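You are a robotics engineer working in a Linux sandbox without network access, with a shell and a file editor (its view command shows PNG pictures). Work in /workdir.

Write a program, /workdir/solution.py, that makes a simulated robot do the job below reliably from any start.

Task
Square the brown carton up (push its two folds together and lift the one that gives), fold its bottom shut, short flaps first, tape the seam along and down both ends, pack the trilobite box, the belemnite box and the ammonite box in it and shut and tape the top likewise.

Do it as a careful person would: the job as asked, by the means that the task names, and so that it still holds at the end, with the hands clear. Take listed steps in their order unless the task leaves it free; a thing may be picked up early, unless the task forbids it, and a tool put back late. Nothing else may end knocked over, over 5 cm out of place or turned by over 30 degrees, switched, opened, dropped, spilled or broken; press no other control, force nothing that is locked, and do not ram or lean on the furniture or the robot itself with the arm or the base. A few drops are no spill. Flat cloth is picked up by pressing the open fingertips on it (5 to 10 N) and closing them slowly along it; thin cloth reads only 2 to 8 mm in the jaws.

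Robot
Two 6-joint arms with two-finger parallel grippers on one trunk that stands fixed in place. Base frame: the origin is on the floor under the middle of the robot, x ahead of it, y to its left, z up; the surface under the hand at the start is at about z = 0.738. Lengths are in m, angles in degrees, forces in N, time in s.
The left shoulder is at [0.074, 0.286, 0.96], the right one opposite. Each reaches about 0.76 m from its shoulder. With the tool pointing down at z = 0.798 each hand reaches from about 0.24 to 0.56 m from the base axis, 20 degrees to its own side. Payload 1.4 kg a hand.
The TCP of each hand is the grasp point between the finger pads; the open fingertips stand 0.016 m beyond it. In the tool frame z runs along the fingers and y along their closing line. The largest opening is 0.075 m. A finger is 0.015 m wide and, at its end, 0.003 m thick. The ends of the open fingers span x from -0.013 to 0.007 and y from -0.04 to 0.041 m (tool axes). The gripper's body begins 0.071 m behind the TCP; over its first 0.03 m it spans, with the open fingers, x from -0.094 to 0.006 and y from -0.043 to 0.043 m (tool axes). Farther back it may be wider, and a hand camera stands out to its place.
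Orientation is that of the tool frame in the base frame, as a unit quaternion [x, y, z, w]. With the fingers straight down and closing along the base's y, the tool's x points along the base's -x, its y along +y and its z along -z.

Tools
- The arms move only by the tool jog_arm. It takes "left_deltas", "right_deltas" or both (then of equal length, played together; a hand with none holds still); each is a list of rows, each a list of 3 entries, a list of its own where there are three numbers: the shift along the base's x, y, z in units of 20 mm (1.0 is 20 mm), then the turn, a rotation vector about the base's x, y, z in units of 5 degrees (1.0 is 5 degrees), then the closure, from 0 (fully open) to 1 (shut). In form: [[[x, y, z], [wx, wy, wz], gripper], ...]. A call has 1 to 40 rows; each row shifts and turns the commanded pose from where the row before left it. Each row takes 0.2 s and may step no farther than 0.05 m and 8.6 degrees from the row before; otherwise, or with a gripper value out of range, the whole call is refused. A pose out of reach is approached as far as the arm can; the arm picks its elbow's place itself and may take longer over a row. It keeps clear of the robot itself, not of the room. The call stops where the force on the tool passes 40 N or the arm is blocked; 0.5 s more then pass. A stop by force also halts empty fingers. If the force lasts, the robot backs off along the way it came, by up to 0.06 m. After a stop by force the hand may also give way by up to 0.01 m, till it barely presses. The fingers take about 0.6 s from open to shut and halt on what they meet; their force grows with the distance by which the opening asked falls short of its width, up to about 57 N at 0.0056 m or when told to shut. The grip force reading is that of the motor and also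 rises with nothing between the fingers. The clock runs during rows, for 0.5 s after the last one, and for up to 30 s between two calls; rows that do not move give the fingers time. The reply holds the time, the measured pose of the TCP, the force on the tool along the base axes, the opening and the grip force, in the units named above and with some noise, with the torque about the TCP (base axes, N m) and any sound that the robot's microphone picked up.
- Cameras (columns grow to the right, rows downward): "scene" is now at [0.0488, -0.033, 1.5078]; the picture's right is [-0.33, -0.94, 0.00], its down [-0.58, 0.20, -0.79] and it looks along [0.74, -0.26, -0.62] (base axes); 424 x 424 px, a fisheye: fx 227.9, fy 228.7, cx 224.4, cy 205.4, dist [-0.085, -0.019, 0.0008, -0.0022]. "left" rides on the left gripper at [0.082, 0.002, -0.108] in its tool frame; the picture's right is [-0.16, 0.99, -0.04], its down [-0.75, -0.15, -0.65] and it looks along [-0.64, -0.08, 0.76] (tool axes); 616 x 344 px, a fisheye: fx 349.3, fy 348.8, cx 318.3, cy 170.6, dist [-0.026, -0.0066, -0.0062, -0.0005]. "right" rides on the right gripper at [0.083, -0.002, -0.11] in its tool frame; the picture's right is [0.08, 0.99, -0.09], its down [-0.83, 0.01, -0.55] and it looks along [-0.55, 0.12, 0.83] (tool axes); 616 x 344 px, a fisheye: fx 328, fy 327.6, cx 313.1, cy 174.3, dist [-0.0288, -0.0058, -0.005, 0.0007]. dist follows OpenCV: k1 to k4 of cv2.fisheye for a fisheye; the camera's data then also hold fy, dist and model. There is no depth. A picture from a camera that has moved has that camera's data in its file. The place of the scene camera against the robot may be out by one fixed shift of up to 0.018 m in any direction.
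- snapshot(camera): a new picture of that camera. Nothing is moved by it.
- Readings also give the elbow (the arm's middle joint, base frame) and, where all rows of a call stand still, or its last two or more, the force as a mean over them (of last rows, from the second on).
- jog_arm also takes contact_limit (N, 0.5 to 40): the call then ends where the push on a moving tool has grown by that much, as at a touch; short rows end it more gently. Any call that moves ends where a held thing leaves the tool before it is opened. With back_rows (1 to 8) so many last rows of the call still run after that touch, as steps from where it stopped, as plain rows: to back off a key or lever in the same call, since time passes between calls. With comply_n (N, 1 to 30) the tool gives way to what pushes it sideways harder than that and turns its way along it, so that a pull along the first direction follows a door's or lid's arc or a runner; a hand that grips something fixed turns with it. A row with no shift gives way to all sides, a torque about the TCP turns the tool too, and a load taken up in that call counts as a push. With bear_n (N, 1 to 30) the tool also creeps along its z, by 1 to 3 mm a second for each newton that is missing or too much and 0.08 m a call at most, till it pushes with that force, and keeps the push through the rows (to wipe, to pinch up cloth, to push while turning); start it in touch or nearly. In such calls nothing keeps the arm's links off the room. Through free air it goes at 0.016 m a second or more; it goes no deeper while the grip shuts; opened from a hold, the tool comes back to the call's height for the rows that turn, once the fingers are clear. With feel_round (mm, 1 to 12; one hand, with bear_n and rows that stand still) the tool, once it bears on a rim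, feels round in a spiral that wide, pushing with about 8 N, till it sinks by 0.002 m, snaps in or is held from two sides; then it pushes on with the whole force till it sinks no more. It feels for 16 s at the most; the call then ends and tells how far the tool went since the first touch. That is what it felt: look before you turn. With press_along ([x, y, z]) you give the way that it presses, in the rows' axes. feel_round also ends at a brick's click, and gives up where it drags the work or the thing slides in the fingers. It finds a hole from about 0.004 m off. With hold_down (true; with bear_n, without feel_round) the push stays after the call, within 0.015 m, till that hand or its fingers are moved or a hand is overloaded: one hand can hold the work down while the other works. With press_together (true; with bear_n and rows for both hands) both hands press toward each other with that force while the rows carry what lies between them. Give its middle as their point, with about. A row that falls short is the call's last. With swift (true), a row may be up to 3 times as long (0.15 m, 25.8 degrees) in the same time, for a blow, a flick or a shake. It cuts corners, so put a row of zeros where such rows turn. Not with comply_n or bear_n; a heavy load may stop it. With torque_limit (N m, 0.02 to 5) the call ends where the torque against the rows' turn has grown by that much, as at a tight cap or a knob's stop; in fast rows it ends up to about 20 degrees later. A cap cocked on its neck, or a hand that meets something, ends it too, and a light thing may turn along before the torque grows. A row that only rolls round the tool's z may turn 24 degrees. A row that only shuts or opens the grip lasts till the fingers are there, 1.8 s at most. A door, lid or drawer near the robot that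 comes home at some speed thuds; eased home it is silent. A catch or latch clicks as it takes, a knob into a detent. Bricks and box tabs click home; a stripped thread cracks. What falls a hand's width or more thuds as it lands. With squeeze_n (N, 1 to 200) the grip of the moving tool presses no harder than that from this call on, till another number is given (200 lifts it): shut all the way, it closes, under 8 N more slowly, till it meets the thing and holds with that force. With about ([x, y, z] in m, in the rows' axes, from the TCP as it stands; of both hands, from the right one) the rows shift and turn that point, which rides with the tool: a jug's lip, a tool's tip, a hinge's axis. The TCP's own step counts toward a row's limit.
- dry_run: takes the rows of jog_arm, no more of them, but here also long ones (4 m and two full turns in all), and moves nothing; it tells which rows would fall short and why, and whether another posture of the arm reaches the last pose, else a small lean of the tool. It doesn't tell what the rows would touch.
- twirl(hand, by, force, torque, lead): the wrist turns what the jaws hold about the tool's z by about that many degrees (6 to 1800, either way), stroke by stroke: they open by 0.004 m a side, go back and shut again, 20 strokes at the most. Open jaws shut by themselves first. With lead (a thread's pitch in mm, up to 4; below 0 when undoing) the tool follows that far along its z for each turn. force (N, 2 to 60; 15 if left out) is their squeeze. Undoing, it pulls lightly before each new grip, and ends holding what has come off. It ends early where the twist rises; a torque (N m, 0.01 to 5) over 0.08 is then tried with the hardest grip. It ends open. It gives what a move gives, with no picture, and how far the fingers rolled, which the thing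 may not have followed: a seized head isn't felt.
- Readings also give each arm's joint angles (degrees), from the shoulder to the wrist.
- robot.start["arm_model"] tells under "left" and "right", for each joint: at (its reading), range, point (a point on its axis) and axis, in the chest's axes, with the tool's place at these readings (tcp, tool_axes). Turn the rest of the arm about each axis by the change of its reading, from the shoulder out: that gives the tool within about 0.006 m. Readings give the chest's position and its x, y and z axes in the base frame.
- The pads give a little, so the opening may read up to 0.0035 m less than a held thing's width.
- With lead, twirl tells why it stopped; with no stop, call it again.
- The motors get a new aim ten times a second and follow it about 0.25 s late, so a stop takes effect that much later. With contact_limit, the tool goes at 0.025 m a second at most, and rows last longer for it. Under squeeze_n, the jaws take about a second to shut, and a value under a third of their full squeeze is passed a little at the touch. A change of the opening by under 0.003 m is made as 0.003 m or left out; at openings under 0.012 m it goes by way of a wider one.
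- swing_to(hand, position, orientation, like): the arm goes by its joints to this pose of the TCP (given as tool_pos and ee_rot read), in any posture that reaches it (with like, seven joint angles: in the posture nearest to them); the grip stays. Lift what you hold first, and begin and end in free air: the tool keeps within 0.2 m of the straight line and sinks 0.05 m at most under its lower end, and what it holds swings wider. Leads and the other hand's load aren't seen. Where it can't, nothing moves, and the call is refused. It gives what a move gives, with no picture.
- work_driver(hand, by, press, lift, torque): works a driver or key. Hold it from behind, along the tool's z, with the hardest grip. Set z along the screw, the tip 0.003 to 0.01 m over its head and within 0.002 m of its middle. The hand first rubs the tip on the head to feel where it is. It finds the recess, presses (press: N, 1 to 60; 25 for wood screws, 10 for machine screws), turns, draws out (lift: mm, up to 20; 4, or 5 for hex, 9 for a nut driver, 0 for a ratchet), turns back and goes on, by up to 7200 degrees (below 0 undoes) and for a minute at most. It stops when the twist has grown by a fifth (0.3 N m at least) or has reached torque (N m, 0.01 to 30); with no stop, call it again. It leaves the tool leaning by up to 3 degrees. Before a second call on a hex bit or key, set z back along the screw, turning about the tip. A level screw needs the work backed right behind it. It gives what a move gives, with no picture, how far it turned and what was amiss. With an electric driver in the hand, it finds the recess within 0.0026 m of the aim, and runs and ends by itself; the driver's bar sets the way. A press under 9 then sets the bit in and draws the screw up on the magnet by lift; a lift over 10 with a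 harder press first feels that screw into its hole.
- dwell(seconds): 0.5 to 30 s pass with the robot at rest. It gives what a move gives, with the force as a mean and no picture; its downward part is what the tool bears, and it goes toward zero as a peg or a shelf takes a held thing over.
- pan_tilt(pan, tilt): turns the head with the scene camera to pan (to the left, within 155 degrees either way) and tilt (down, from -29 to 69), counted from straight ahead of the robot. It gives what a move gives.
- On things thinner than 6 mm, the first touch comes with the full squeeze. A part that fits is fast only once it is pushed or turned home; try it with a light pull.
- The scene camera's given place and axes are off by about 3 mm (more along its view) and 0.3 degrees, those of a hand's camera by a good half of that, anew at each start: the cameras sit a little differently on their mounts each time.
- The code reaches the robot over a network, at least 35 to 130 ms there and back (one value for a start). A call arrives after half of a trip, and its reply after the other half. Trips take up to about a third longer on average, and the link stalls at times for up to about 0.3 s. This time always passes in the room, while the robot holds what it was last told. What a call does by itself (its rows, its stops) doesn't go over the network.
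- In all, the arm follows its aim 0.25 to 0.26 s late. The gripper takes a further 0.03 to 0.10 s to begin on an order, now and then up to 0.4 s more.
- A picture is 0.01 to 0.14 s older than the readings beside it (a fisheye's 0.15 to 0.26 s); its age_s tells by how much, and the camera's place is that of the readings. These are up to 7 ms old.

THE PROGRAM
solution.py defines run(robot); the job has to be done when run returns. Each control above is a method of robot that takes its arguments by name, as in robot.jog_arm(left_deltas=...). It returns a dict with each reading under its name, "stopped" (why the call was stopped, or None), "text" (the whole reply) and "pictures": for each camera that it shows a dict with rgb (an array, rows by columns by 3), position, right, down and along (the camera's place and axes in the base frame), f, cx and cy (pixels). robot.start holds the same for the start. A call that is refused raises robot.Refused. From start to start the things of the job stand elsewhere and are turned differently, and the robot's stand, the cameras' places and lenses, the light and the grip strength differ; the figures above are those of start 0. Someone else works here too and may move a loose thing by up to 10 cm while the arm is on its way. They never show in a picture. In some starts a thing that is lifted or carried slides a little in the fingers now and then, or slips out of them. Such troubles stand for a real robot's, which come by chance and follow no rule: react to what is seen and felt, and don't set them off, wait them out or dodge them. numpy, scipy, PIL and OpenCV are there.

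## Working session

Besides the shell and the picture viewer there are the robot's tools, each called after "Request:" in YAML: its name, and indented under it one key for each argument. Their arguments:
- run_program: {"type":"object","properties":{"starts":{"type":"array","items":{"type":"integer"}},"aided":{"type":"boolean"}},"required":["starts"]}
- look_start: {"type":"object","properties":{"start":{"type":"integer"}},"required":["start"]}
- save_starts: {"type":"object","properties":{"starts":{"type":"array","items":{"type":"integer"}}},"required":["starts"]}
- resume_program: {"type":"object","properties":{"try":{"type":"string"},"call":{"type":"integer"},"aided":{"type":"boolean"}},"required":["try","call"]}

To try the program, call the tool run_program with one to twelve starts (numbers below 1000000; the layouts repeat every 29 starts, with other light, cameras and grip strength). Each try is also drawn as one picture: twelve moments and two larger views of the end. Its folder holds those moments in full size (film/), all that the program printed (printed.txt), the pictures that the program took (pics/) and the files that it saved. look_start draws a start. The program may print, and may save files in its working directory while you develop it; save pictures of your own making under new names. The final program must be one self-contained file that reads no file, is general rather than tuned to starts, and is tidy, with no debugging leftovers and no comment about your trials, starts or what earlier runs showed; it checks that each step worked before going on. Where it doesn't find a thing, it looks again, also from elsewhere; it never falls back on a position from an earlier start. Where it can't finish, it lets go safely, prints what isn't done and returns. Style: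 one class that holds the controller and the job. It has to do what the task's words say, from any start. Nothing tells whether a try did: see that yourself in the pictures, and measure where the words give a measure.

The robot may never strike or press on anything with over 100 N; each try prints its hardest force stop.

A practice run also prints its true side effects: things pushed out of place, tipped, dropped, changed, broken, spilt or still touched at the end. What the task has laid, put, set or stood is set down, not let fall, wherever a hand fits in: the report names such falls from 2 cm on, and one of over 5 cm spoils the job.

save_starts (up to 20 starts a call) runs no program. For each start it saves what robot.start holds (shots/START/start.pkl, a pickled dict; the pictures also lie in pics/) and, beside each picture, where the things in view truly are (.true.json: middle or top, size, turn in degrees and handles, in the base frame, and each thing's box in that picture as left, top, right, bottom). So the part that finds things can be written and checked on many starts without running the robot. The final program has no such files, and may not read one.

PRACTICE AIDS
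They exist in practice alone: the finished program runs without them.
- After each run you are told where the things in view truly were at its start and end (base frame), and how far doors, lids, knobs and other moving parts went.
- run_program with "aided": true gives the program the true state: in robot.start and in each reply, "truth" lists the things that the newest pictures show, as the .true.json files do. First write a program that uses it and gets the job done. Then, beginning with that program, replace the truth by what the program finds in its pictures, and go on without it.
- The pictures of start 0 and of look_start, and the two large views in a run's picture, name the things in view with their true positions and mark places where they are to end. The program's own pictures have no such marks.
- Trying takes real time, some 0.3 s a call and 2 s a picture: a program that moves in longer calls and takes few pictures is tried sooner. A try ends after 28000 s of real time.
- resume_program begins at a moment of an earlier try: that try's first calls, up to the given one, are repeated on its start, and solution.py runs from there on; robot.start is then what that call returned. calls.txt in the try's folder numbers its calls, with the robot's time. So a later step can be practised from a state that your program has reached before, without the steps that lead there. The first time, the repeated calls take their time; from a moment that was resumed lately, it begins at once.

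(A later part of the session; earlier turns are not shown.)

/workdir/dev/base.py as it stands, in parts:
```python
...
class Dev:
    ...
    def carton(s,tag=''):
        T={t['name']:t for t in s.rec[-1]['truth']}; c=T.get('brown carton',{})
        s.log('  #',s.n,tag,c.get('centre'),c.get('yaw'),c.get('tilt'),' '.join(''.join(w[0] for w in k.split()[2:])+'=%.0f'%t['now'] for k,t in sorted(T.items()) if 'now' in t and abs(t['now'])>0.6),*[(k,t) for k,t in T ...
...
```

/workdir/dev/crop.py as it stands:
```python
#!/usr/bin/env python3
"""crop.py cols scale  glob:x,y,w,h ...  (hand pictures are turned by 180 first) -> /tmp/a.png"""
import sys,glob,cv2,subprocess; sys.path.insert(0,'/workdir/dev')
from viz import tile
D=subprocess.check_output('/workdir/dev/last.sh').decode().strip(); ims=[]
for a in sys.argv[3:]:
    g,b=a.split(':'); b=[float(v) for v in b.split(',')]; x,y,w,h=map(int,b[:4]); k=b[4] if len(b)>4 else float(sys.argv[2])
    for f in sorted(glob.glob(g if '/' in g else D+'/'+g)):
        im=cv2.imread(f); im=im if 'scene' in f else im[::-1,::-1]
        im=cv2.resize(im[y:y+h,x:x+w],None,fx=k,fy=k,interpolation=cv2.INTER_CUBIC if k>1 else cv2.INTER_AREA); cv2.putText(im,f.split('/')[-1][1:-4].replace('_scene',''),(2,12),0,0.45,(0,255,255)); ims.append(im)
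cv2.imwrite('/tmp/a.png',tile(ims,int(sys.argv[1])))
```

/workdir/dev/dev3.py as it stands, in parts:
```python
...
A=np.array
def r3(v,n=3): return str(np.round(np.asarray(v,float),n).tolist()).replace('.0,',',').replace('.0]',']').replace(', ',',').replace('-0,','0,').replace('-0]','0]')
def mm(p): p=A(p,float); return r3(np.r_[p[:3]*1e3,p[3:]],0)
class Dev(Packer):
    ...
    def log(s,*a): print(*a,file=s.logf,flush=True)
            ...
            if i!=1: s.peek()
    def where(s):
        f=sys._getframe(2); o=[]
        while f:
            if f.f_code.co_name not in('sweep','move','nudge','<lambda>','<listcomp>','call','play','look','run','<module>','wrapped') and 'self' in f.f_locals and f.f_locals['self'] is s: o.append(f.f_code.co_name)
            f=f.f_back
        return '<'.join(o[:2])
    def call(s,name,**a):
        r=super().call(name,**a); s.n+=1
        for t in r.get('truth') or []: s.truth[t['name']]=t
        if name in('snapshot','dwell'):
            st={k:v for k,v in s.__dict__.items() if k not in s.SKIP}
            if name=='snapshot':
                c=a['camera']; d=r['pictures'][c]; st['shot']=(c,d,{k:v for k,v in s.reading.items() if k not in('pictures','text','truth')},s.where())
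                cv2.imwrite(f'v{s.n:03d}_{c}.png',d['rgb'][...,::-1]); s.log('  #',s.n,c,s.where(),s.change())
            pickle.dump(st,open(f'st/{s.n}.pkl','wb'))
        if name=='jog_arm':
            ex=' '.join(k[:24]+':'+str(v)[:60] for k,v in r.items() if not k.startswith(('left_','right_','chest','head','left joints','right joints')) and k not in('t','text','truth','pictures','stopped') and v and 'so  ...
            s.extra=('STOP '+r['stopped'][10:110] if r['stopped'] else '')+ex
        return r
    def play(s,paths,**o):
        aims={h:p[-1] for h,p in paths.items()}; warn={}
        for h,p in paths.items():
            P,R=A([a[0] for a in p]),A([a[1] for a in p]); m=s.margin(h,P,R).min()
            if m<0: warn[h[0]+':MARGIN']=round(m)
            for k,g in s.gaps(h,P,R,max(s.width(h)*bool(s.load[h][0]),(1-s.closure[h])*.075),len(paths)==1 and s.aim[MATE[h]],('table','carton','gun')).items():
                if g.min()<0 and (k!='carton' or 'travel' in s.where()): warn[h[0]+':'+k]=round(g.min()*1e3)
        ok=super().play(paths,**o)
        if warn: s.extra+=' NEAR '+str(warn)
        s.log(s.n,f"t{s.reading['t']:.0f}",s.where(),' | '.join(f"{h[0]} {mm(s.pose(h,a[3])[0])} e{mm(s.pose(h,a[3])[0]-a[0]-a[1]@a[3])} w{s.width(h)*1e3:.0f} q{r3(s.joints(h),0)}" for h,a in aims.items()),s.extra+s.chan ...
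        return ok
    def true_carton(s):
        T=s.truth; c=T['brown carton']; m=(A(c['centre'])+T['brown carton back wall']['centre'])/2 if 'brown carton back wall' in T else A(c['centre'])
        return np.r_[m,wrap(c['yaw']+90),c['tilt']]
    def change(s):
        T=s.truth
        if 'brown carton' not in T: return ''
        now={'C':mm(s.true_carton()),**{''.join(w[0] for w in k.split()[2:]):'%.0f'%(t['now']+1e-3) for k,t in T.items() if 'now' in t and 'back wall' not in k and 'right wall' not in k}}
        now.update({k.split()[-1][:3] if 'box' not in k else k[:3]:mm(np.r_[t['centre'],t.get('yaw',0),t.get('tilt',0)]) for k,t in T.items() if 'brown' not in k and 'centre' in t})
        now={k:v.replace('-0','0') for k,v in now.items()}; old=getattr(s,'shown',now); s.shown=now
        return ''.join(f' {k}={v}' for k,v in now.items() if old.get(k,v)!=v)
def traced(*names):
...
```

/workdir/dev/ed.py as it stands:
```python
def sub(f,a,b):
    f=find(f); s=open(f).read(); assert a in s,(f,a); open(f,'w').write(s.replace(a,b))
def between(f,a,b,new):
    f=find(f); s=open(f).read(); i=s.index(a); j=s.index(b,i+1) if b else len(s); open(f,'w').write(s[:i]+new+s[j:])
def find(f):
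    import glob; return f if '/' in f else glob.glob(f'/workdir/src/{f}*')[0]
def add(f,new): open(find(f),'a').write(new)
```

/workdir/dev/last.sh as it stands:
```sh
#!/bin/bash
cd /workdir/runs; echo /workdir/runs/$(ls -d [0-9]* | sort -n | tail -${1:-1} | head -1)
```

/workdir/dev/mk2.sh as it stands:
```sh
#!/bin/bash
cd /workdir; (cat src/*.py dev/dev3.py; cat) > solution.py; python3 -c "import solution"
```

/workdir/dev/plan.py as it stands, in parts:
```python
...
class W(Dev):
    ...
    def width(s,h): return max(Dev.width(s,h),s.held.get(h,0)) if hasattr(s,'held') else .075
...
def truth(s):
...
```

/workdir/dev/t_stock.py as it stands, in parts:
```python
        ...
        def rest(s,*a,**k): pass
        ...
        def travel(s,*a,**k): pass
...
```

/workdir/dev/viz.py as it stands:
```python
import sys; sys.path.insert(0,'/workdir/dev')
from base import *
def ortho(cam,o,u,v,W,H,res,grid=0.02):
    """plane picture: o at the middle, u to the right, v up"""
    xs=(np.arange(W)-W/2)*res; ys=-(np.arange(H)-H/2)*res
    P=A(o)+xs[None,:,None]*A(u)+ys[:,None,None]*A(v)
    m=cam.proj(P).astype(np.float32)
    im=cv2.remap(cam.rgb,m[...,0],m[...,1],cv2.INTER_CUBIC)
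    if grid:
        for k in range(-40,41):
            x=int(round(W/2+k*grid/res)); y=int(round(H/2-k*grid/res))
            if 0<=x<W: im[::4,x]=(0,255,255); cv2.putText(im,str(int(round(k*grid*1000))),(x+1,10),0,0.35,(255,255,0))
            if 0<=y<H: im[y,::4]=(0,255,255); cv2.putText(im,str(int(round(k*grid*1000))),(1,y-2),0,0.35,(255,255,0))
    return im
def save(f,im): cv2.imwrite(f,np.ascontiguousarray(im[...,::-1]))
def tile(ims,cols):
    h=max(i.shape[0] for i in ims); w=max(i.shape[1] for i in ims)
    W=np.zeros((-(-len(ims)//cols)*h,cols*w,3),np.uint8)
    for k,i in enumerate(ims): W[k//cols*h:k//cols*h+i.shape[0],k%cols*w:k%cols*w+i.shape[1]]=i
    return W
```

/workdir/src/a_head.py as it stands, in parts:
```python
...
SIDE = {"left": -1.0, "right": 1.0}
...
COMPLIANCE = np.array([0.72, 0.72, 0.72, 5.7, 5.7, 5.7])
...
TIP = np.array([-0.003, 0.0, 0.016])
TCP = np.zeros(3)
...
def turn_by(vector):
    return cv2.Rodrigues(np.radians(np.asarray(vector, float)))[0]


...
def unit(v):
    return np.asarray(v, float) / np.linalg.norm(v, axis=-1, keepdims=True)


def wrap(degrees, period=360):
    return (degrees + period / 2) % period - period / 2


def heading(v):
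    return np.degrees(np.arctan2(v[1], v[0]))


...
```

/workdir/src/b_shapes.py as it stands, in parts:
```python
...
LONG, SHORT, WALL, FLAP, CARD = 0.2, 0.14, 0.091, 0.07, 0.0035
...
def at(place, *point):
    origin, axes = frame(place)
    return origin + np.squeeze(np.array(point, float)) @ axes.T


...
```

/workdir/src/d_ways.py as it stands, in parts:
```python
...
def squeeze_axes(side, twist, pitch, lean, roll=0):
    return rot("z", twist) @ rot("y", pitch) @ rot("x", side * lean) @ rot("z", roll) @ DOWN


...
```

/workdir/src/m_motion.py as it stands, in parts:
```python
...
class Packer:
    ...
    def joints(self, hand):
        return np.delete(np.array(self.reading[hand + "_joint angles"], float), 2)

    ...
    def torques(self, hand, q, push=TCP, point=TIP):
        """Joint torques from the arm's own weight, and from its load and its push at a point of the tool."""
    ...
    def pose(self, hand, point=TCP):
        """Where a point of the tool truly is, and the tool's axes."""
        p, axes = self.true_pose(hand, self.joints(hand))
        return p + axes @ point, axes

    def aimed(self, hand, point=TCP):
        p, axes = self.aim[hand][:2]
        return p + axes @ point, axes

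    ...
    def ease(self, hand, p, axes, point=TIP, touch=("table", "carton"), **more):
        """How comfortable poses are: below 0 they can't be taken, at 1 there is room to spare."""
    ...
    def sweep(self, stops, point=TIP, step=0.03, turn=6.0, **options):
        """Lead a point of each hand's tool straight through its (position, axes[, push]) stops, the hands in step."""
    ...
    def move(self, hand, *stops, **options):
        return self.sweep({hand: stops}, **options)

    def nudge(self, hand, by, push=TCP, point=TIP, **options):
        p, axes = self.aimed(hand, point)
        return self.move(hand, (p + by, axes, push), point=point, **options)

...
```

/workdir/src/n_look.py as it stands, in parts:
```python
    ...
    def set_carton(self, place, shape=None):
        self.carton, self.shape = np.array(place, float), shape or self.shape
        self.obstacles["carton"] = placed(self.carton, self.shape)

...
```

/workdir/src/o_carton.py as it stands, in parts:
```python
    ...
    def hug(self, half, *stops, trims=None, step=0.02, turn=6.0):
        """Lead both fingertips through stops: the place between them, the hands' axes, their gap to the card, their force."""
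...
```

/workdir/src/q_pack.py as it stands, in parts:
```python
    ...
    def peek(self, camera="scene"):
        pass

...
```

Request:
resume_program:
  try: "052_start17"
  call: 89
  aided: true

```text
start 17: the program ran to its end; ended at 178 s after 9 calls; force stops 0; side effects: none; picture: runs/054_start17/film.png
truly, at the start (base frame, m): brown carton middle [0.4, -0.171, 0.749], turned -100.0 degrees; trilobite box middle [0.297, 0.035, 0.773], turned 91.0 degrees; brown carton inside top [0.361, -0.163, 0.821], turned -100.0 degrees; belemnite box middle [0.461, 0.043, 0.773], turned -99.0 degrees; ammonite box middle [0.377, 0.035, 0.773], turned 169.0 degrees; brown carton front bottom flap middle [0.32, -0.156, 0.749], turned to 0.0 degrees (shut 90.0, open 0.0); brown carton left bottom flap middle [0.329, -0.127, 0.755], turned to 0.0 degrees (shut 90.0, open 0.0); brown carton back bottom flap middle [0.295, -0.294, 0.758], turned to 0.0 degrees (shut 90.0, open 0.0); brown carton left wall middle [0.405, -0.141, 0.755], turned to 2.0 degrees (shut 90.0, open 0.0); brown carton back wall middle [0.375, -0.308, 0.758], turned to 178.0 degrees (shut 90.0, open 0.0); brown carton front top flap middle [0.48, -0.185, 0.749], turned to 0.0 degrees (shut 90.0, open 0.0); brown carton left top flap middle [0.481, -0.155, 0.755], turned to 0.0 degrees (shut 90.0, open 0.0); brown carton back top flap middle [0.455, -0.323, 0.758], turned to 0.0 degrees (shut 90.0, open 0.0); loan board middle [0.377, 0.035, 0.753], turned 90.0 degrees; carton leaflet middle [0.721, -0.25, 0.88], turned -82.0 degrees; red tape gun middle [0.407, -0.552, 0.776], turned -6.0 degrees
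truly, at the end (base frame, m): trilobite box middle [0.297, 0.035, 0.773], turned 91.0 degrees; belemnite box middle [0.461, 0.043, 0.773], turned -99.0 degrees; ammonite box middle [0.377, 0.035, 0.773], turned 169.0 degrees; brown carton left wall middle [0.388, -0.077, 0.818], turned to 72.3 degrees (shut 90.0, open 0.0); brown carton left top flap middle [0.465, -0.077, 0.818], turned to 1.2 degrees (shut 90.0, open 0.0); brown carton right top flap middle [0.468, -0.279, 0.817], turned to -0.0 degrees (shut 90.0, open 0.0); brown carton right wall middle [0.39, -0.28, 0.817], turned to 72.3 degrees (shut 90.0, open 0.0); brown carton back wall middle [0.389, -0.2, 0.886], turned to 107.7 degrees (shut 90.0, open 0.0); brown carton back top flap middle [0.471, -0.199, 0.886], turned to 0.1 degrees (shut 90.0, open 0.0); brown carton left bottom flap middle [0.31, -0.078, 0.818], turned to 0.0 degrees (shut 90.0, open 0.0); brown carton back bottom flap middle [0.308, -0.201, 0.886], turned to 0.1 degrees (shut 90.0, open 0.0); brown carton right bottom flap middle [0.313, -0.281, 0.817], turned to -0.0 degrees (shut 90.0, open 0.0); loan board middle [0.377, 0.035, 0.753], turned 90.0 degrees; brown carton front bottom flap middle [0.307, -0.158, 0.749], turned to 0.0 degrees (shut 90.0, open 0.0); red tape gun middle [0.444, -0.617, 0.776], turned 20.0 degrees; carton leaflet middle [0.721, -0.25, 0.88], turned -82.0 degrees
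truly, parts that move: brown carton front bottom flap turns from 90 (shut) to 0 (open) degrees: 0 at the start, 0 to 0 on the way, 0 at the end; brown carton left bottom flap turns from 90 (shut) to 0 (open) degrees: 0 at the start, 0 to 0 on the way, 0 at the end; brown carton back bottom flap turns from 90 (shut) to 0 (open) degrees: 0 at the start, 0 to 0.1 on the way, 0.1 at the end; brown carton left wall turns from 90 (shut) to 0 (open) degrees: 2 at the start, 2 to 100.9 on the way, 72.3 at the end; brown carton back wall turns from 90 (shut) to 0 (open) degrees: 178 at the start, 79.1 to 178 on the way, 107.7 at the end; brown carton front top flap turns from 90 (shut) to 0 (open) degrees: 0 at the start, 0 to 0.1 on the way, 0.1 at the end; brown carton left top flap turns from 90 (shut) to 0 (open) degrees: 0 at the start, 0 to 5 on the way, 1.2 at the end; brown carton back top flap turns from 90 (shut) to 0 (open) degrees: 0 at the start, 0 to 0.1 on the way, 0.1 at the end
```

```bash
cd /workdir && dev/lg
```

```text
 # 90 scene track C=[398,-201,820,5,0] lw=78
 track [400,-193,746,6] -> [400,-191,746,6] q0.97 true [398,-201,820,5,0]
== 3 turning its bottom up call 90
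 note left 1
 note right 1
91 t166 travel<flank l [345,-60,837] e[-5,4,-8] | r [378,-350,843] e[-2,-1,-2] 
 # 92 scene track<flank 
 track [400,-191,746,6] -> [400,-191,746,6] q0.97 true [398,-201,820,5,0]
93 t168 hug<turn_over l [354,-103,819] e[-1,0,3] | r [372,-309,822] e[-4,0,-2] C=[400,-200,820,5,0] lw=79
94 t175 hug<turn_over l [428,-119,946] e[-3,-12,10] | r [442,-297,943] e[-7,16,7] C=[393,-194,818,5,0] lw=72
 # 95 scene turn_over<stand_on_top 
96 t178 hug<turn_over l [429,-80,895] e[0,2,-7] | r [451,-339,902] e[0,-1,0] 
 # 97 scene track<turn_over 
 track [440,-210,746,5] -> [356,-162,746,-8] q0.89 true [393,-194,818,5,0]
 # 98 scene 
```

```bash
cd /workdir && ls runs/054_start17/film | head -20; sed -n '/^def run/,$p' runs/032*/solution.py; grep -v '#' runs/032*/log.txt | cut -c1-200 | head -12
```

```text
00_53s.png
01_66s.png
02_78s.png
03_90s.png
04_105s.png
05_118s.png
06_144s.png
07_161s.png
08_162s.png
09_175s.png
10_178s.png
11_178s.png
def run(robot):
    d=Dev(robot,'031',62); l,r='left','right'; d.strict=False
    T=0.747
    C=d.truth['brown carton']; Rc=rot('z',C['yaw']+90); s=-Rc[:,1]; f=Rc[:,0]; y0=C['yaw']+90
    M=A(C['centre'])+.072*Z-.028*f+.004*s
    def both(M,yaw,gap,F,pitch=0,step=.01,lean=40):
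        Rc=rot('z',yaw); s=-Rc[:,1]
        d.play({h:d.line(h,[(M+SIDE[h]*(.1035+gap)*s,Rc@rot('y',pitch)@rot('z',SIDE[h]*20)@rot('x',SIDE[h]*lean)@DOWN,-SIDE[h]*F*s+.4*Z*(F>0))],step=step,turn=4) for h in SIDE})
    d.play({h:d.arc(h,M+SIDE[h]*.125*s+.13*Z,Rc@rot('y',-35)@rot('z',SIDE[h]*20)@rot('x',SIDE[h]*40)@DOWN) for h in SIDE})
    both(M,y0,.02,0,-55,.02); both(M,y0,0,3,-55); d.see('grip')
    both(M+.1*Z+.04*X,y0,0,3,-55); d.see('100')
    M2=A([.45,-.2,T+.175])
    both(M2,0,0,3,-22); d.see('pitch')
    both(M2-.024*Z,0,0,3,-22,.004); d.see('down')
    both(M2-.024*Z,0,.03,0,-22,.005); d.see('free')
    d.mark(); d.done()
63 t62 l [393,-62,947] e[-3,-3,-4] F[5,-4,1] w0 q[36,29,79,42,62,0] | r [340,-304,950] e[-4,-1,-1] F[2,-1,1] w0 q[-23,-6,119,54,49,-38] 
64 t64 l [388,-55,812] e[-7,6,-9] F[0,0,1] w0 q[39,31,117,-12,71,-3] | r [329,-298,815] e[-15,4,-6] F[1,0,2] w0 q[-26,-4,158,-3,44,-41] 
65 t65 l [389,-83,825] e[-2,-3,4] F[-2,7,3] w0 q[41,32,115,-14,72,-2] | r [345,-281,825] e[-3,2,4] F[1,-7,0] w0 q[-20,-6,159,-10,46,-34]  C=[403,-181,750,-102,0]
67 t68 l [430,-81,918] e[-1,-1,-3] F[0,3,-3] w0 q[38,27,97,10,70,-4] | r [389,-281,925] e[0,2,4] F[0,-4,-3] w0 q[-16,-14,138,15,48,-30]  C=[390,-172,844,-101,39]
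69 t70 l [455,-98,927] e[5,-1,5] F[-7,6,-1] w0 q[34,53,43,57,62,14] | r [454,-302,922] e[4,2,0] F[-5,-1,-1] w0 q[-15,34,76,72,50,-44]  C=[396,-195,874,-90,73] lw=89 rbf=2
71 t72 l [451,-95,908] e[1,1,10] F[4,0,1] w0 q[34,52,49,53,62,14] | r [449,-300,902] e[-1,3,4] F[0,-3,2] w0 q[-15,34,80,68,50,-44]  C=[388,-193,861,-91,77] lw=88 ftf=2
73 t74 l [453,-63,891] e[3,4,-7] F[6,-3,0] w0 q[31,49,59,49,61,11] | r [449,-334,898] e[-1,-1,0] F[-4,3,-2] w0 q[-19,37,75,73,52,-49]  C=[428,-193,864,-92,90] lw=87 ftf=1 btf=1 rbf=1
MARK  75
```

```bash
cd /workdir && dev/mk2.sh <<'E'
traced('plan_fold','plan_box','choose_spot','lay_strip','prise')
def run(robot):
    d=Dev(robot,'054',92); half=LONG/2+CARD
    ax={h:d.aim[h][1] for h in SIDE}; d.log(*[r3(ax[h].T,2) for h in SIDE])
    p=np.r_[at(d.carton,[-0.036, -0.012, SHORT / 2 + CARD]),d.carton[3]]; tr={'left':-.004,'right':.004}
    d.hug(half,(p,ax,.015,0),(p,ax,0,0),(p,ax,0,4),trims=tr,step=.01); d.peek('left'); d.peek('right')
    for k in range(1,7):
        d.hug(half,(p+[0,0,.012*k,0],ax,0,4),trims={h:v*(1-k/10) for h,v in tr.items()},step=.013)
        if k==3: d.peek('left'); d.peek('right')
E
```

```text
(no output)
```

Request:
resume_program:
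  try: "054_start17"
  call: 92
  aided: true

```text
start 17: the program ran to its end; ended at 173 s after 11 calls; force stops 0; side effects: none; picture: runs/055_start17/film.png
truly, at the start (base frame, m): brown carton middle [0.4, -0.171, 0.749], turned -100.0 degrees; trilobite box middle [0.297, 0.035, 0.773], turned 91.0 degrees; brown carton inside top [0.361, -0.163, 0.821], turned -100.0 degrees; belemnite box middle [0.461, 0.043, 0.773], turned -99.0 degrees; ammonite box middle [0.377, 0.035, 0.773], turned 169.0 degrees; brown carton front bottom flap middle [0.32, -0.156, 0.749], turned to 0.0 degrees (shut 90.0, open 0.0); brown carton left bottom flap middle [0.329, -0.127, 0.755], turned to 0.0 degrees (shut 90.0, open 0.0); brown carton back bottom flap middle [0.295, -0.294, 0.758], turned to 0.0 degrees (shut 90.0, open 0.0); brown carton left wall middle [0.405, -0.141, 0.755], turned to 2.0 degrees (shut 90.0, open 0.0); brown carton back wall middle [0.375, -0.308, 0.758], turned to 178.0 degrees (shut 90.0, open 0.0); brown carton front top flap middle [0.48, -0.185, 0.749], turned to 0.0 degrees (shut 90.0, open 0.0); brown carton left top flap middle [0.481, -0.155, 0.755], turned to 0.0 degrees (shut 90.0, open 0.0); brown carton back top flap middle [0.455, -0.323, 0.758], turned to 0.0 degrees (shut 90.0, open 0.0); loan board middle [0.377, 0.035, 0.753], turned 90.0 degrees; carton leaflet middle [0.721, -0.25, 0.88], turned -82.0 degrees; red tape gun middle [0.407, -0.552, 0.776], turned -6.0 degrees
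truly, at the end (base frame, m): brown carton middle [0.389, -0.162, 0.762], turned -86.0 degrees; trilobite box middle [0.297, 0.035, 0.773], turned 91.0 degrees; belemnite box middle [0.461, 0.043, 0.773], turned -99.0 degrees; ammonite box middle [0.377, 0.035, 0.773], turned 169.0 degrees; brown carton right bottom flap middle [0.32, -0.283, 0.844], turned to -0.0 degrees (shut 90.0, open 0.0); brown carton right wall middle [0.398, -0.277, 0.844], turned to 70.8 degrees (shut 90.0, open 0.0); brown carton back bottom flap middle [0.31, -0.197, 0.902], turned to 0.0 degrees (shut 90.0, open 0.0); brown carton back wall middle [0.391, -0.191, 0.902], turned to 109.2 degrees (shut 90.0, open 0.0); brown carton left bottom flap middle [0.305, -0.081, 0.82], turned to 0.0 degrees (shut 90.0, open 0.0); brown carton left wall middle [0.382, -0.075, 0.82], turned to 70.8 degrees (shut 90.0, open 0.0); brown carton right top flap middle [0.475, -0.271, 0.844], turned to -0.0 degrees (shut 90.0, open 0.0); brown carton back top flap middle [0.472, -0.184, 0.902], turned to 0.0 degrees (shut 90.0, open 0.0); brown carton left top flap middle [0.46, -0.07, 0.82], turned to 1.2 degrees (shut 90.0, open 0.0); brown carton front bottom flap middle [0.308, -0.168, 0.762], turned to 0.0 degrees (shut 90.0, open 0.0); brown carton front top flap middle [0.47, -0.156, 0.762], turned to 0.0 degrees (shut 90.0, open 0.0); loan board middle [0.377, 0.035, 0.753], turned 90.0 degrees
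truly, parts that move: brown carton front bottom flap turns from 90 (shut) to 0 (open) degrees: 0 at the start, 0 to 0 on the way, 0 at the end; brown carton left bottom flap turns from 90 (shut) to 0 (open) degrees: 0 at the start, 0 to 0 on the way, 0 at the end; brown carton back bottom flap turns from 90 (shut) to 0 (open) degrees: 0 at the start, 0 to 0 on the way, 0 at the end; brown carton left wall turns from 90 (shut) to 0 (open) degrees: 2 at the start, 2 to 78.5 on the way, 70.8 at the end; brown carton back wall turns from 90 (shut) to 0 (open) degrees: 178 at the start, 101.5 to 178 on the way, 109.2 at the end; brown carton front top flap turns from 90 (shut) to 0 (open) degrees: 0 at the start, 0 to 0 on the way, 0 at the end; brown carton left top flap turns from 90 (shut) to 0 (open) degrees: 0 at the start, 0 to 1.2 on the way, 1.2 at the end; brown carton back top flap turns from 90 (shut) to 0 (open) degrees: 0 at the start, 0 to 0 on the way, 0 at the end
```

```bash
cd /workdir && dev/lg '^[^ ]'; dev/crop.py 2 .8 'v*left*:0,0,616,344' 'v*right*:0,0,616,344'
```

```text
[[-0.58,0.11,-0.81],[0.64,0.68,-0.36],[0.5,-0.73,-0.47]] [[-0.58,0.03,-0.82],[-0.56,0.71,0.42],[0.59,0.7,-0.39]]
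93 t168 hug l [353,-103,816] e[-1,1,0] | r [371,-307,822] e[-5,2,-2] C=[399,-200,820,5,0] lw=79
96 t169 hug l [355,-109,836] e[1,-6,7] | r [377,-310,839] e[1,-1,4] C=[402,-202,828,7,5] lw=73
97 t170 hug l [355,-113,852] e[1,-10,12] | r [375,-309,849] e[0,0,1] C=[402,-201,833,7,8] lw=70
98 t171 hug l [354,-119,872] e[-1,-16,18] | r [372,-304,861] e[-4,6,2] C=[398,-196,838,7,12] lw=58
101 t172 hug l [352,-120,884] e[-3,-17,19] | r [368,-298,872] e[-8,11,2] C=[394,-191,843,6,16] lw=54
102 t172 hug l [350,-121,897] e[-5,-18,19] | r [367,-296,885] e[-9,13,3] C=[394,-188,846,6,17] lw=55
103 t173 hug l [351,-122,910] e[-4,-18,20] | r [368,-295,898] e[-8,14,4] C=[390,-178,834,5,8] lw=69
```

View /tmp/a.png

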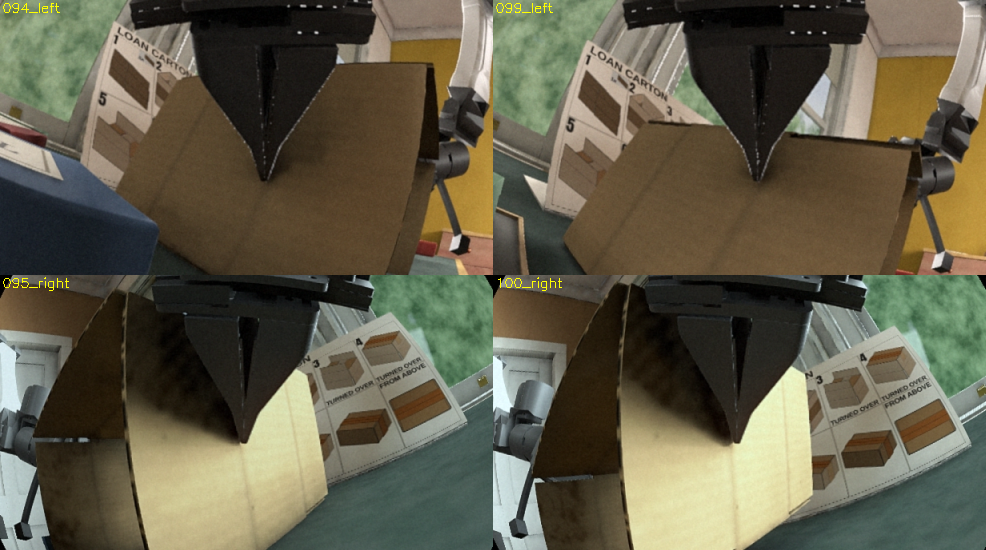

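```bash
cd /workdir && dev/mk2.sh <<'E'
traced('plan_fold','plan_box','choose_spot','lay_strip','prise')
def run(robot):
    d=Dev(robot,'052',40); d.nudge('left',.05*Z); d.rest('left'); r='right'; k=1
    for roll,lean in [(0,0),(0,15),(0,27),(0,40),(0,52),(45,25),(45,45),(90,15),(90,30),(90,45),(-45,25),(-45,45),(-90,15),(-90,30),(-90,45)]:
        R=squeeze_axes(1,0,0,lean,roll); c=d.true_carton()[:4]; c[2]=d.table; d.set_carton(c); p=at(c,0,.0,.011); k=1 if c[0]<.4 else -1
        if d.ease(r,p[None],R)[0]<0: d.log('RES',roll,lean,'no'); continue
        d.travel({r:(p+.03*Z,R)}); d.move(r,(p,R),(p,R,-5*Z),step=.01); a=d.pose(r,TIP)[0]; c0=d.true_carton()
        d.move(r,(p+.03*k*X,R,-5*Z+1.5*k*X),step=.01); d.log('RES',roll,lean,mm(d.pose(r,TIP)[0]-a),mm(d.true_carton()-c0))
        d.move(r,(p+.03*k*X,R),(p+.03*k*X+.03*Z,R))
E
```

```text
(no output)
```

Request:
resume_program:
  try: "052_start17"
  call: 40
  aided: true

```text
start 17: the program ran to its end; ended at 165 s after 54 calls; force stops 0; side effects: none; picture: runs/056_start17/film.png
truly, at the start (base frame, m): brown carton middle [0.4, -0.171, 0.749], turned -100.0 degrees; trilobite box middle [0.297, 0.035, 0.773], turned 91.0 degrees; brown carton inside top [0.361, -0.163, 0.821], turned -100.0 degrees; belemnite box middle [0.461, 0.043, 0.773], turned -99.0 degrees; ammonite box middle [0.377, 0.035, 0.773], turned 169.0 degrees; brown carton front bottom flap middle [0.32, -0.156, 0.749], turned to 0.0 degrees (shut 90.0, open 0.0); brown carton left bottom flap middle [0.329, -0.127, 0.755], turned to 0.0 degrees (shut 90.0, open 0.0); brown carton back bottom flap middle [0.295, -0.294, 0.758], turned to 0.0 degrees (shut 90.0, open 0.0); brown carton left wall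 middle [0.405, -0.141, 0.755], turned to 2.0 degrees (shut 90.0, open 0.0); brown carton back wall middle [0.375, -0.308, 0.758], turned to 178.0 degrees (shut 90.0, open 0.0); brown carton front top flap middle [0.48, -0.185, 0.749], turned to 0.0 degrees (shut 90.0, open 0.0); brown carton left top flap middle [0.481, -0.155, 0.755], turned to 0.0 degrees (shut 90.0, open 0.0); brown carton back top flap middle [0.455, -0.323, 0.758], turned to 0.0 degrees (shut 90.0, open 0.0); loan board middle [0.377, 0.035, 0.753], turned 90.0 degrees; carton leaflet middle [0.721, -0.25, 0.88], turned -82.0 degrees; red tape gun middle [0.407, -0.552, 0.776], turned -6.0 degrees
truly, at the end (base frame, m): trilobite box middle [0.297, 0.035, 0.773], turned 91.0 degrees; brown carton inside top [0.367, -0.179, 0.821], turned -89.0 degrees; belemnite box middle [0.461, 0.043, 0.773], turned -99.0 degrees; ammonite box middle [0.377, 0.035, 0.773], turned 169.0 degrees; brown carton back wall middle [0.409, -0.318, 0.758], turned to 178.0 degrees (shut 90.0, open 0.0); brown carton back bottom flap middle [0.328, -0.319, 0.758], turned to 0.0 degrees (shut 90.0, open 0.0); brown carton front bottom flap middle [0.326, -0.18, 0.749], turned to 0.1 degrees (shut 90.0, open 0.0); brown carton left wall middle [0.406, -0.148, 0.755], turned to 2.0 degrees (shut 90.0, open 0.0); brown carton back top flap middle [0.491, -0.316, 0.758], turned to 0.0 degrees (shut 90.0, open 0.0); brown carton left bottom flap middle [0.329, -0.149, 0.755], turned to 0.0 degrees (shut 90.0, open 0.0); brown carton front top flap middle [0.488, -0.177, 0.749], turned to 0.0 degrees (shut 90.0, open 0.0); brown carton left top flap middle [0.484, -0.147, 0.755], turned to 0.0 degrees (shut 90.0, open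 0.0); loan board middle [0.377, 0.035, 0.753], turned 90.0 degrees; carton leaflet middle [0.721, -0.25, 0.88], turned -82.0 degrees; red tape gun middle [0.444, -0.617, 0.776], turned 20.0 degrees
truly, parts that move: brown carton front bottom flap turns from 90 (shut) to 0 (open) degrees: 0 at the start, 0 to 0.1 on the way, 0.1 at the end; brown carton left bottom flap turns from 90 (shut) to 0 (open) degrees: 0 at the start, 0 to 0 on the way, 0 at the end; brown carton back bottom flap turns from 90 (shut) to 0 (open) degrees: 0 at the start, 0 to 0 on the way, 0 at the end; brown carton left wall turns from 90 (shut) to 0 (open) degrees: 2 at the start, 2 to 2 on the way, 2 at the end; brown carton back wall turns from 90 (shut) to 0 (open) degrees: 178 at the start, 178 to 178 on the way, 178 at the end; brown carton front top flap turns from 90 (shut) to 0 (open) degrees: 0 at the start, 0 to 0 on the way, 0 at the end; brown carton left top flap turns from 90 (shut) to 0 (open) degrees: 0 at the start, 0 to 0 on the way, 0 at the end; brown carton back top flap turns from 90 (shut) to 0 (open) degrees: 0 at the start, 0 to 0 on the way, 0 at the end
```

```bash
cd /workdir && dev/lg 'RES|STOP'
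```

```text
RES 0 0 [-11,1,2] [-4,1,0,0,0]
RES 0 15 [18,0,0] [8,0,0,0,0]
RES 0 27 [-15,0,2] [-7,1,0,0,0]
RES 0 40 [29,3,0] [15,1,0,0,0]
RES 0 52 [-28,0,2] [-2,0,0,0,0]
RES 45 25 [-8,-1,2] [-3,0,0,0,0]
RES 45 45 [-35,2,1] [0,0,0,0,0]
RES 90 15 [-11,0,1] [-4,1,0,0,0]
RES 90 30 [-7,-1,1] [-1,0,0,0,0]
RES 90 45 [-42,5,2] [0,0,0,0,0]
RES -45 25 [-14,-1,1] [-5,1,0,0,0]
RES -45 45 no
RES -90 15 [35,0,0] [12,0,0,0,0]
RES -90 30 [-20,0,2] [-9,1,0,0,0]
RES -90 45 no
```

```bash
cd /workdir && cat > /tmp/e.py <<'E'
from ed import *
f='/workdir/dev/dev3.py'
sub(f,'''    def where(s):''','''    def force(s,h,point=None):
        q=s.joints(h); point=s.aim[h][3] if point is None else point; t0=s.torques(h,q,TCP,point)[1]
        J=np.transpose([s.torques(h,q,e,point)[1]-t0 for e in np.eye(3)])*COMPLIANCE[:,None]
        return np.linalg.lstsq(J,q-s.goal[h]-COMPLIANCE*t0,rcond=None)[0]
    def where(s):''')
sub(f,''' w{s.width(h)*1e3:.0f} q''','''{' F'+r3(s.force(h),0) if np.any(a[2]) else ''} w{s.width(h)*1e3:.0f} q''')
sub(f,'''        for t in r.get('truth') or []: s.truth[t['name']]=t
''','''        for t in r.get('truth') or []: s.truth[t['name']]=dict(t,n=s.n)
''')
between(f,'    def true_carton','    def change','''    def true_carton(s):
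        T=s.truth; n=max(t.get('n',0) for t in T.values()); c=T['brown carton']; F={k[13:]:A(t['centre']) for k,t in T.items() if t.get('n',0)==n and k.startswith('brown') and 'centre' in t}
        P=[(F[a]+F[b])/2 for a,b in(('','back wall'),('left wall','right wall'),*[(f'{i} {e} flap',f'{j} {e} flap') for e in('top','bottom') for i,j in(('left','right'),('front','back'))]) if a in F and b in F]
        return np.r_[P[0] if P else [np.nan]*3,[wrap(c['yaw']+90),c['tilt']] if '' in F else [np.nan]*2]
''')
sub(f,"def mm(p): p=A(p,float); return r3(np.r_[p[:3]*1e3,p[3:]],0)","def mm(p): p=A(p,float); return r3(np.r_[p[:3]*1e3,p[3:]],0).replace(',nan','')")
E
dev/py /tmp/e.py; dev/mk2.sh <<'E'
traced('plan_fold','plan_box','choose_spot','lay_strip','prise')
def run(robot):
    d=Dev(robot,'052',40); r='right'; d.nudge('left',-.017*Z,-15*Z)
    for roll,lean in [(0,5),(0,25),(0,38),(0,55),(90,25),(90,48)]:
        R=squeeze_axes(1,0,0,lean,roll); p=at(d.carton,-.03,-.03,.011)
        d.travel({r:(p+.03*Z,R)}); d.move(r,(p,R),(p,R,-8*Z),step=.01); a=d.pose(r,TIP)[0]; o=[]
        for k in (2,3.5,5,7,9):
            d.move(r,(p,R,-8*Z+k*X)); F=d.force(r); o+=['%.0f:%s'%((d.pose(r,TIP)[0]-a)[0]*1e3,r3(F,1))]
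        d.log('RES',roll,lean,*o,mm(d.true_carton())); p=d.pose(r,TIP)[0]
        d.move(r,(p,R),(p+.03*Z,R))
E
```

```text
(no output)
```

Request:
resume_program:
  try: "052_start17"
  call: 40
  aided: true

```text
start 17: the program ran to its end; ended at 142 s after 49 calls; force stops 0; side effects: loan left is still touched; picture: runs/057_start17/film.png
truly, at the start (base frame, m): brown carton middle [0.4, -0.171, 0.749], turned -100.0 degrees; trilobite box middle [0.297, 0.035, 0.773], turned 91.0 degrees; brown carton inside top [0.361, -0.163, 0.821], turned -100.0 degrees; belemnite box middle [0.461, 0.043, 0.773], turned -99.0 degrees; ammonite box middle [0.377, 0.035, 0.773], turned 169.0 degrees; brown carton front bottom flap middle [0.32, -0.156, 0.749], turned to 0.0 degrees (shut 90.0, open 0.0); brown carton left bottom flap middle [0.329, -0.127, 0.755], turned to 0.0 degrees (shut 90.0, open 0.0); brown carton back bottom flap middle [0.295, -0.294, 0.758], turned to 0.0 degrees (shut 90.0, open 0.0); brown carton left wall middle [0.405, -0.141, 0.755], turned to 2.0 degrees (shut 90.0, open 0.0); brown carton back wall middle [0.375, -0.308, 0.758], turned to 178.0 degrees (shut 90.0, open 0.0); brown carton front top flap middle [0.48, -0.185, 0.749], turned to 0.0 degrees (shut 90.0, open 0.0); brown carton left top flap middle [0.481, -0.155, 0.755], turned to 0.0 degrees (shut 90.0, open 0.0); brown carton back top flap middle [0.455, -0.323, 0.758], turned to 0.0 degrees (shut 90.0, open 0.0); loan board middle [0.377, 0.035, 0.753], turned 90.0 degrees; carton leaflet middle [0.721, -0.25, 0.88], turned -82.0 degrees; red tape gun middle [0.407, -0.552, 0.776], turned -6.0 degrees
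truly, at the end (base frame, m): brown carton middle [0.413, -0.189, 0.749], turned -77.0 degrees; trilobite box middle [0.297, 0.035, 0.773], turned 91.0 degrees; brown carton inside top [0.374, -0.198, 0.821], turned -77.0 degrees; belemnite box middle [0.461, 0.043, 0.773], turned -99.0 degrees; ammonite box middle [0.377, 0.035, 0.773], turned 169.0 degrees; brown carton back wall middle [0.444, -0.325, 0.758], turned to 178.0 degrees (shut 90.0, open 0.0); brown carton left wall middle [0.406, -0.16, 0.755], turned to 2.1 degrees (shut 90.0, open 0.0); brown carton right wall middle [0.451, -0.355, 0.752], turned to 2.0 degrees (shut 90.0, open 0.0); brown carton back top flap middle [0.524, -0.307, 0.758], turned to 0.5 degrees (shut 90.0, open 0.0); brown carton right top flap middle [0.527, -0.337, 0.752], turned to -0.1 degrees (shut 90.0, open 0.0); brown carton left bottom flap middle [0.33, -0.177, 0.755], turned to 0.0 degrees (shut 90.0, open 0.0); brown carton left top flap middle [0.481, -0.142, 0.755], turned to 0.0 degrees (shut 90.0, open 0.0); brown carton back bottom flap middle [0.365, -0.344, 0.758], turned to 0.5 degrees (shut 90.0, open 0.0); brown carton right bottom flap middle [0.376, -0.372, 0.752], turned to -0.1 degrees (shut 90.0, open 0.0); brown carton front bottom flap middle [0.333, -0.207, 0.749], turned to 0.1 degrees (shut 90.0, open 0.0); brown carton front top flap middle [0.492, -0.17, 0.749], turned to 0.0 degrees (shut 90.0, open 0.0)
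truly, parts that move: brown carton front bottom flap turns from 90 (shut) to 0 (open) degrees: 0 at the start, 0 to 0.1 on the way, 0.1 at the end; brown carton left bottom flap turns from 90 (shut) to 0 (open) degrees: 0 at the start, 0 to 0 on the way, 0 at the end; brown carton back bottom flap turns from 90 (shut) to 0 (open) degrees: 0 at the start, 0 to 0.5 on the way, 0.5 at the end; brown carton left wall turns from 90 (shut) to 0 (open) degrees: 2 at the start, 2 to 2.1 on the way, 2.1 at the end; brown carton back wall turns from 90 (shut) to 0 (open) degrees: 178 at the start, 178 to 178 on the way, 178 at the end; brown carton front top flap turns from 90 (shut) to 0 (open) degrees: 0 at the start, 0 to 0 on the way, 0 at the end; brown carton left top flap turns from 90 (shut) to 0 (open) degrees: 0 at the start, 0 to 0 on the way, 0 at the end; brown carton back top flap turns from 90 (shut) to 0 (open) degrees: 0 at the start, 0 to 0.5 on the way, 0.5 at the end
```

```bash
cd /workdir && dev/lg 'RES|STOP'
```

```text
RES 0 5 1:[3,0.6,-10.5] 2:[4.6,0.5,-10.6] 16:[5.3,0.6,-10.4] 26:[6.6,0.6,-9.6] 92:[2.5,0.3,-5.6] [408,-256,754,7,0]
RES 0 25 1:[2.9,0.9,-10.8] 1:[4.5,0.7,-10.5] 3:[6.1,0.8,-10.6] 20:[7,0.9,-10.6] 40:[7.1,0.4,-9.4] [414,-256,754,9,0]
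RES 0 38 1:[2.6,0.8,-9.7] 7:[4,1.3,-10.1] 11:[5.4,1.5,-10.4] 24:[6.4,1.4,-10.3] 42:[6.7,1.2,-9.7] [422,-256,754,11,0]
RES 0 55 3:[2.4,0.6,-9.3] 8:[3.8,1.2,-9.7] 16:[4.2,0.7,-9.5] 26:[4.9,0.3,-9.3] 42:[4.6,-0.2,-8.7] [423,-258,754,12,0]
RES 90 25 1:[4.1,1.5,-15] 2:[5.7,1.4,-14.7] 2:[7.3,1.4,-14.8] 45:[5.8,1,-10.5] 90:[3,0.6,-7] [428,-257,754,13,0]
RES 90 48 22:[1.9,2.1,-12.2] 42:[0.7,1,-9.9] 53:[0.9,1,-8.6] 66:[1.3,1.2,-6.9] 76:[2,1.8,-5.8] [428,-257,754,13,0]
```

```bash
cd /workdir && dev/mk2.sh <<'E'
traced('plan_fold','plan_box','choose_spot','lay_strip','prise')
def run(robot):
    d=Dev(robot,'054',92); half=LONG/2+CARD
    ax={h:d.aim[h][1] for h in SIDE}
    def rel():
        T=d.truth; g=lambda k:A(T['brown carton'+k]['centre']); l,r,b=g(' left wall'),g(' right wall'),g(' back wall'); up=unit(b-(l+r)/2); fw=unit(l-g(' left bottom flap'))
        d.log('REL',*[mm((d.pose(h,TIP)[0]-c)@A([fw,np.cross(up,fw),up]).T) for h,c in zip(SIDE,(l,r))],'z',l[2],r[2])
    p=np.r_[at(d.carton,[-0.036, -0.012, SHORT / 2 + CARD]),d.carton[3]]; tr={'left':-.004,'right':.004}
    d.hug(half,(p,ax,.015,0),(p,ax,0,0),(p,ax,0,4),trims=tr,step=.01); d.peek(); rel(); d.call('dwell',seconds=3); rel()
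    for k in range(1,7):
        d.hug(half,(p+[0,0,.003*k,0],ax,0,4),trims=tr,step=.013); rel()
E
```

```text
(no output)
```

Request:
resume_program:
  try: "054_start17"
  call: 92
  aided: true

```text
start 17: the program ran to its end; ended at 177 s after 9 calls; force stops 0; side effects: loan right is still touched; loan left is still touched; picture: runs/058_start17/film.png
truly, at the start (base frame, m): brown carton middle [0.4, -0.171, 0.749], turned -100.0 degrees; trilobite box middle [0.297, 0.035, 0.773], turned 91.0 degrees; brown carton inside top [0.361, -0.163, 0.821], turned -100.0 degrees; belemnite box middle [0.461, 0.043, 0.773], turned -99.0 degrees; ammonite box middle [0.377, 0.035, 0.773], turned 169.0 degrees; brown carton front bottom flap middle [0.32, -0.156, 0.749], turned to 0.0 degrees (shut 90.0, open 0.0); brown carton left bottom flap middle [0.329, -0.127, 0.755], turned to 0.0 degrees (shut 90.0, open 0.0); brown carton back bottom flap middle [0.295, -0.294, 0.758], turned to 0.0 degrees (shut 90.0, open 0.0); brown carton left wall middle [0.405, -0.141, 0.755], turned to 2.0 degrees (shut 90.0, open 0.0); brown carton back wall middle [0.375, -0.308, 0.758], turned to 178.0 degrees (shut 90.0, open 0.0); brown carton front top flap middle [0.48, -0.185, 0.749], turned to 0.0 degrees (shut 90.0, open 0.0); brown carton left top flap middle [0.481, -0.155, 0.755], turned to 0.0 degrees (shut 90.0, open 0.0); brown carton back top flap middle [0.455, -0.323, 0.758], turned to 0.0 degrees (shut 90.0, open 0.0); loan board middle [0.377, 0.035, 0.753], turned 90.0 degrees; carton leaflet middle [0.721, -0.25, 0.88], turned -82.0 degrees; red tape gun middle [0.407, -0.552, 0.776], turned -6.0 degrees
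truly, at the end (base frame, m): brown carton middle [0.4, -0.187, 0.76], turned -83.0 degrees; trilobite box middle [0.297, 0.035, 0.773], turned 91.0 degrees; brown carton inside top [0.36, -0.184, 0.831], turned -83.0 degrees; belemnite box middle [0.461, 0.043, 0.773], turned -99.0 degrees; ammonite box middle [0.377, 0.035, 0.773], turned 169.0 degrees; brown carton right bottom flap middle [0.336, -0.311, 0.84], turned to -0.0 degrees (shut 90.0, open 0.0); brown carton left bottom flap middle [0.313, -0.11, 0.82], turned to 0.0 degrees (shut 90.0, open 0.0); brown carton right wall middle [0.413, -0.302, 0.841], turned to 72.1 degrees (shut 90.0, open 0.0); brown carton left wall middle [0.39, -0.101, 0.82], turned to 72.1 degrees (shut 90.0, open 0.0); brown carton back bottom flap middle [0.322, -0.225, 0.901], turned to 0.0 degrees (shut 90.0, open 0.0); brown carton back wall middle [0.403, -0.215, 0.901], turned to 107.9 degrees (shut 90.0, open 0.0); brown carton left top flap middle [0.467, -0.092, 0.82], turned to 1.2 degrees (shut 90.0, open 0.0); brown carton right top flap middle [0.49, -0.293, 0.84], turned to -0.0 degrees (shut 90.0, open 0.0); brown carton front bottom flap middle [0.319, -0.197, 0.76], turned to 0.0 degrees (shut 90.0, open 0.0); loan board middle [0.377, 0.035, 0.753], turned 90.0 degrees; brown carton back top flap middle [0.484, -0.206, 0.901], turned to 0.0 degrees (shut 90.0, open 0.0)
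truly, parts that move: brown carton front bottom flap turns from 90 (shut) to 0 (open) degrees: 0 at the start, 0 to 0 on the way, 0 at the end; brown carton left bottom flap turns from 90 (shut) to 0 (open) degrees: 0 at the start, 0 to 0 on the way, 0 at the end; brown carton back bottom flap turns from 90 (shut) to 0 (open) degrees: 0 at the start, 0 to 0 on the way, 0 at the end; brown carton left wall turns from 90 (shut) to 0 (open) degrees: 2 at the start, 2 to 78.5 on the way, 72.1 at the end; brown carton back wall turns from 90 (shut) to 0 (open) degrees: 178 at the start, 101.5 to 178 on the way, 107.9 at the end; brown carton front top flap turns from 90 (shut) to 0 (open) degrees: 0 at the start, 0 to 0 on the way, 0 at the end; brown carton left top flap turns from 90 (shut) to 0 (open) degrees: 0 at the start, 0 to 1.2 on the way, 1.2 at the end; brown carton back top flap turns from 90 (shut) to 0 (open) degrees: 0 at the start, 0 to 0 on the way, 0 at the end
```

```bash
cd /workdir && dev/lg '^[^ ]'
```

```text
93 t168 hug l [353,-103,816] e[-1,1,0] F[1,-5,-1] | r [371,-307,822] e[-5,2,-2] F[1,5,0] C=[400,-200,819] lw=79
REL [-36,-2,-3] [-40,-2,3] z 0.82 0.819
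REL [-36,-2,-3] [-40,-2,3] z 0.82 0.819
96 t172 hug l [353,-104,818] e[-1,-1,-1] F[0,-3,0] | r [373,-309,829] e[-2,1,2] F[2,6,-1] C=[400,-200,823] lw=78
REL [-36,-1,-1] [-39,-3,3] z 0.82 0.826
97 t173 hug l [354,-106,824] e[0,-2,2] F[-1,-3,1] | r [375,-309,831] e[-1,0,2] F[2,5,-1] C=[401,-201,824] lw=77
REL [-36,-1,4] [-39,-2,3] z 0.82 0.829
98 t174 hug l [356,-106,829] e[1,-3,4] F[0,-3,0] | r [375,-309,835] e[-1,0,2] F[2,6,-1] C=[401,-201,826] lw=76
REL [-35,0,9] [-39,-2,3] z 0.82 0.832
99 t175 hug l [355,-107,832] e[0,-4,4] F[0,-2,0] | r [375,-309,838] e[-1,0,2] F[2,5,-1] C=[401,-201,827] lw=74
REL [-36,-1,13] [-39,-2,3] z 0.82 0.835
100 t176 hug l [354,-109,836] e[-1,-5,5] F[0,-3,0] | r [375,-309,840] e[-1,0,1] F[1,5,-1] C=[401,-201,828] lw=73
REL [-37,-1,17] [-38,-2,4] z 0.82 0.837
101 t177 hug l [354,-109,840] e[-1,-6,6] F[0,-2,0] | r [375,-309,843] e[-1,0,1] F[2,5,-1] C=[401,-202,830] lw=72
REL [-37,0,20] [-39,-2,3] z 0.82 0.841
```

```bash
cd /workdir && dev/mk2.sh <<'E'
traced('plan_fold','plan_box','choose_spot','lay_strip','prise')
def run(robot):
    d=Dev(robot,'054',92); half=LONG/2+CARD
    ax={h:d.aim[h][1] for h in SIDE}; L0=ax['left']
    def rel():
        d.peek(); T=d.truth; g=lambda k:A(T['brown carton'+k]['centre']); l,r,b=g(' left wall'),g(' right wall'),g(' back wall'); up=unit(b-(l+r)/2); fw=unit(l-g(' left bottom flap'))
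        return l,r,np.cross(fw,up),heading(fw),[mm((d.pose(h,TIP)[0]-c)@A([fw,np.cross(up,fw),up]).T) for h,c in zip(SIDE,(l,r))],T['brown carton left wall']['now']
    for n,F,up in (((0,-.3,1),4,0),((0,-.64,1),4,1),((0,-.64,1),7,0),((.3,-.3,1),4,0),((-.3,-.3,1),4,0),((-.3,-.64,1),4,0),((.3,-.64,1),4,0),((0,-1.2,1),4,0),((-.3,-1.2,1),4,0)):
        l,r,nin,yaw,*_=rel(); a=L0@unit(n); c=np.cross(a,nin); ax['left']=turn_by(unit(c)*np.degrees(np.arcsin(np.linalg.norm(c))))@L0
        ax['left']=max((turn_by(nin*t)@ax['left'] for t in range(-60,61,15)),key=lambda R:d.ease('left',l[None]-.03*X,R,carton=[])[0]+.01*R[2,0])
        p=np.r_[(l+r)/2-.03*X,yaw]; p[2]=.82; tr={'left':-.004,'right':.004}
        d.hug(half,(p,ax,.025,0),(p,ax,0,0),(p,ax,0,F),trims=tr,step=.01); a=rel()
        d.sweep({h:[(d.aimed(h,TIP)[0]+.014*Z,ax[h],d.aim[h][2]+up*Z*(h=='left'))] for h in SIDE},step=.007); b=rel()
        d.log('RES',n,F,up,'rise',mm([b[0][2]-a[0][2],b[1][2]-a[1][2],0]),a[4],b[4],a[5],b[5],r3(d.force('left'),1),r3(d.force('right'),1),d.extra)
        d.hug(half,(p,ax,0,F),(p,ax,0,0),(p,ax,.025,0),trims=tr,step=.01)
E
```

```text
(no output)
```

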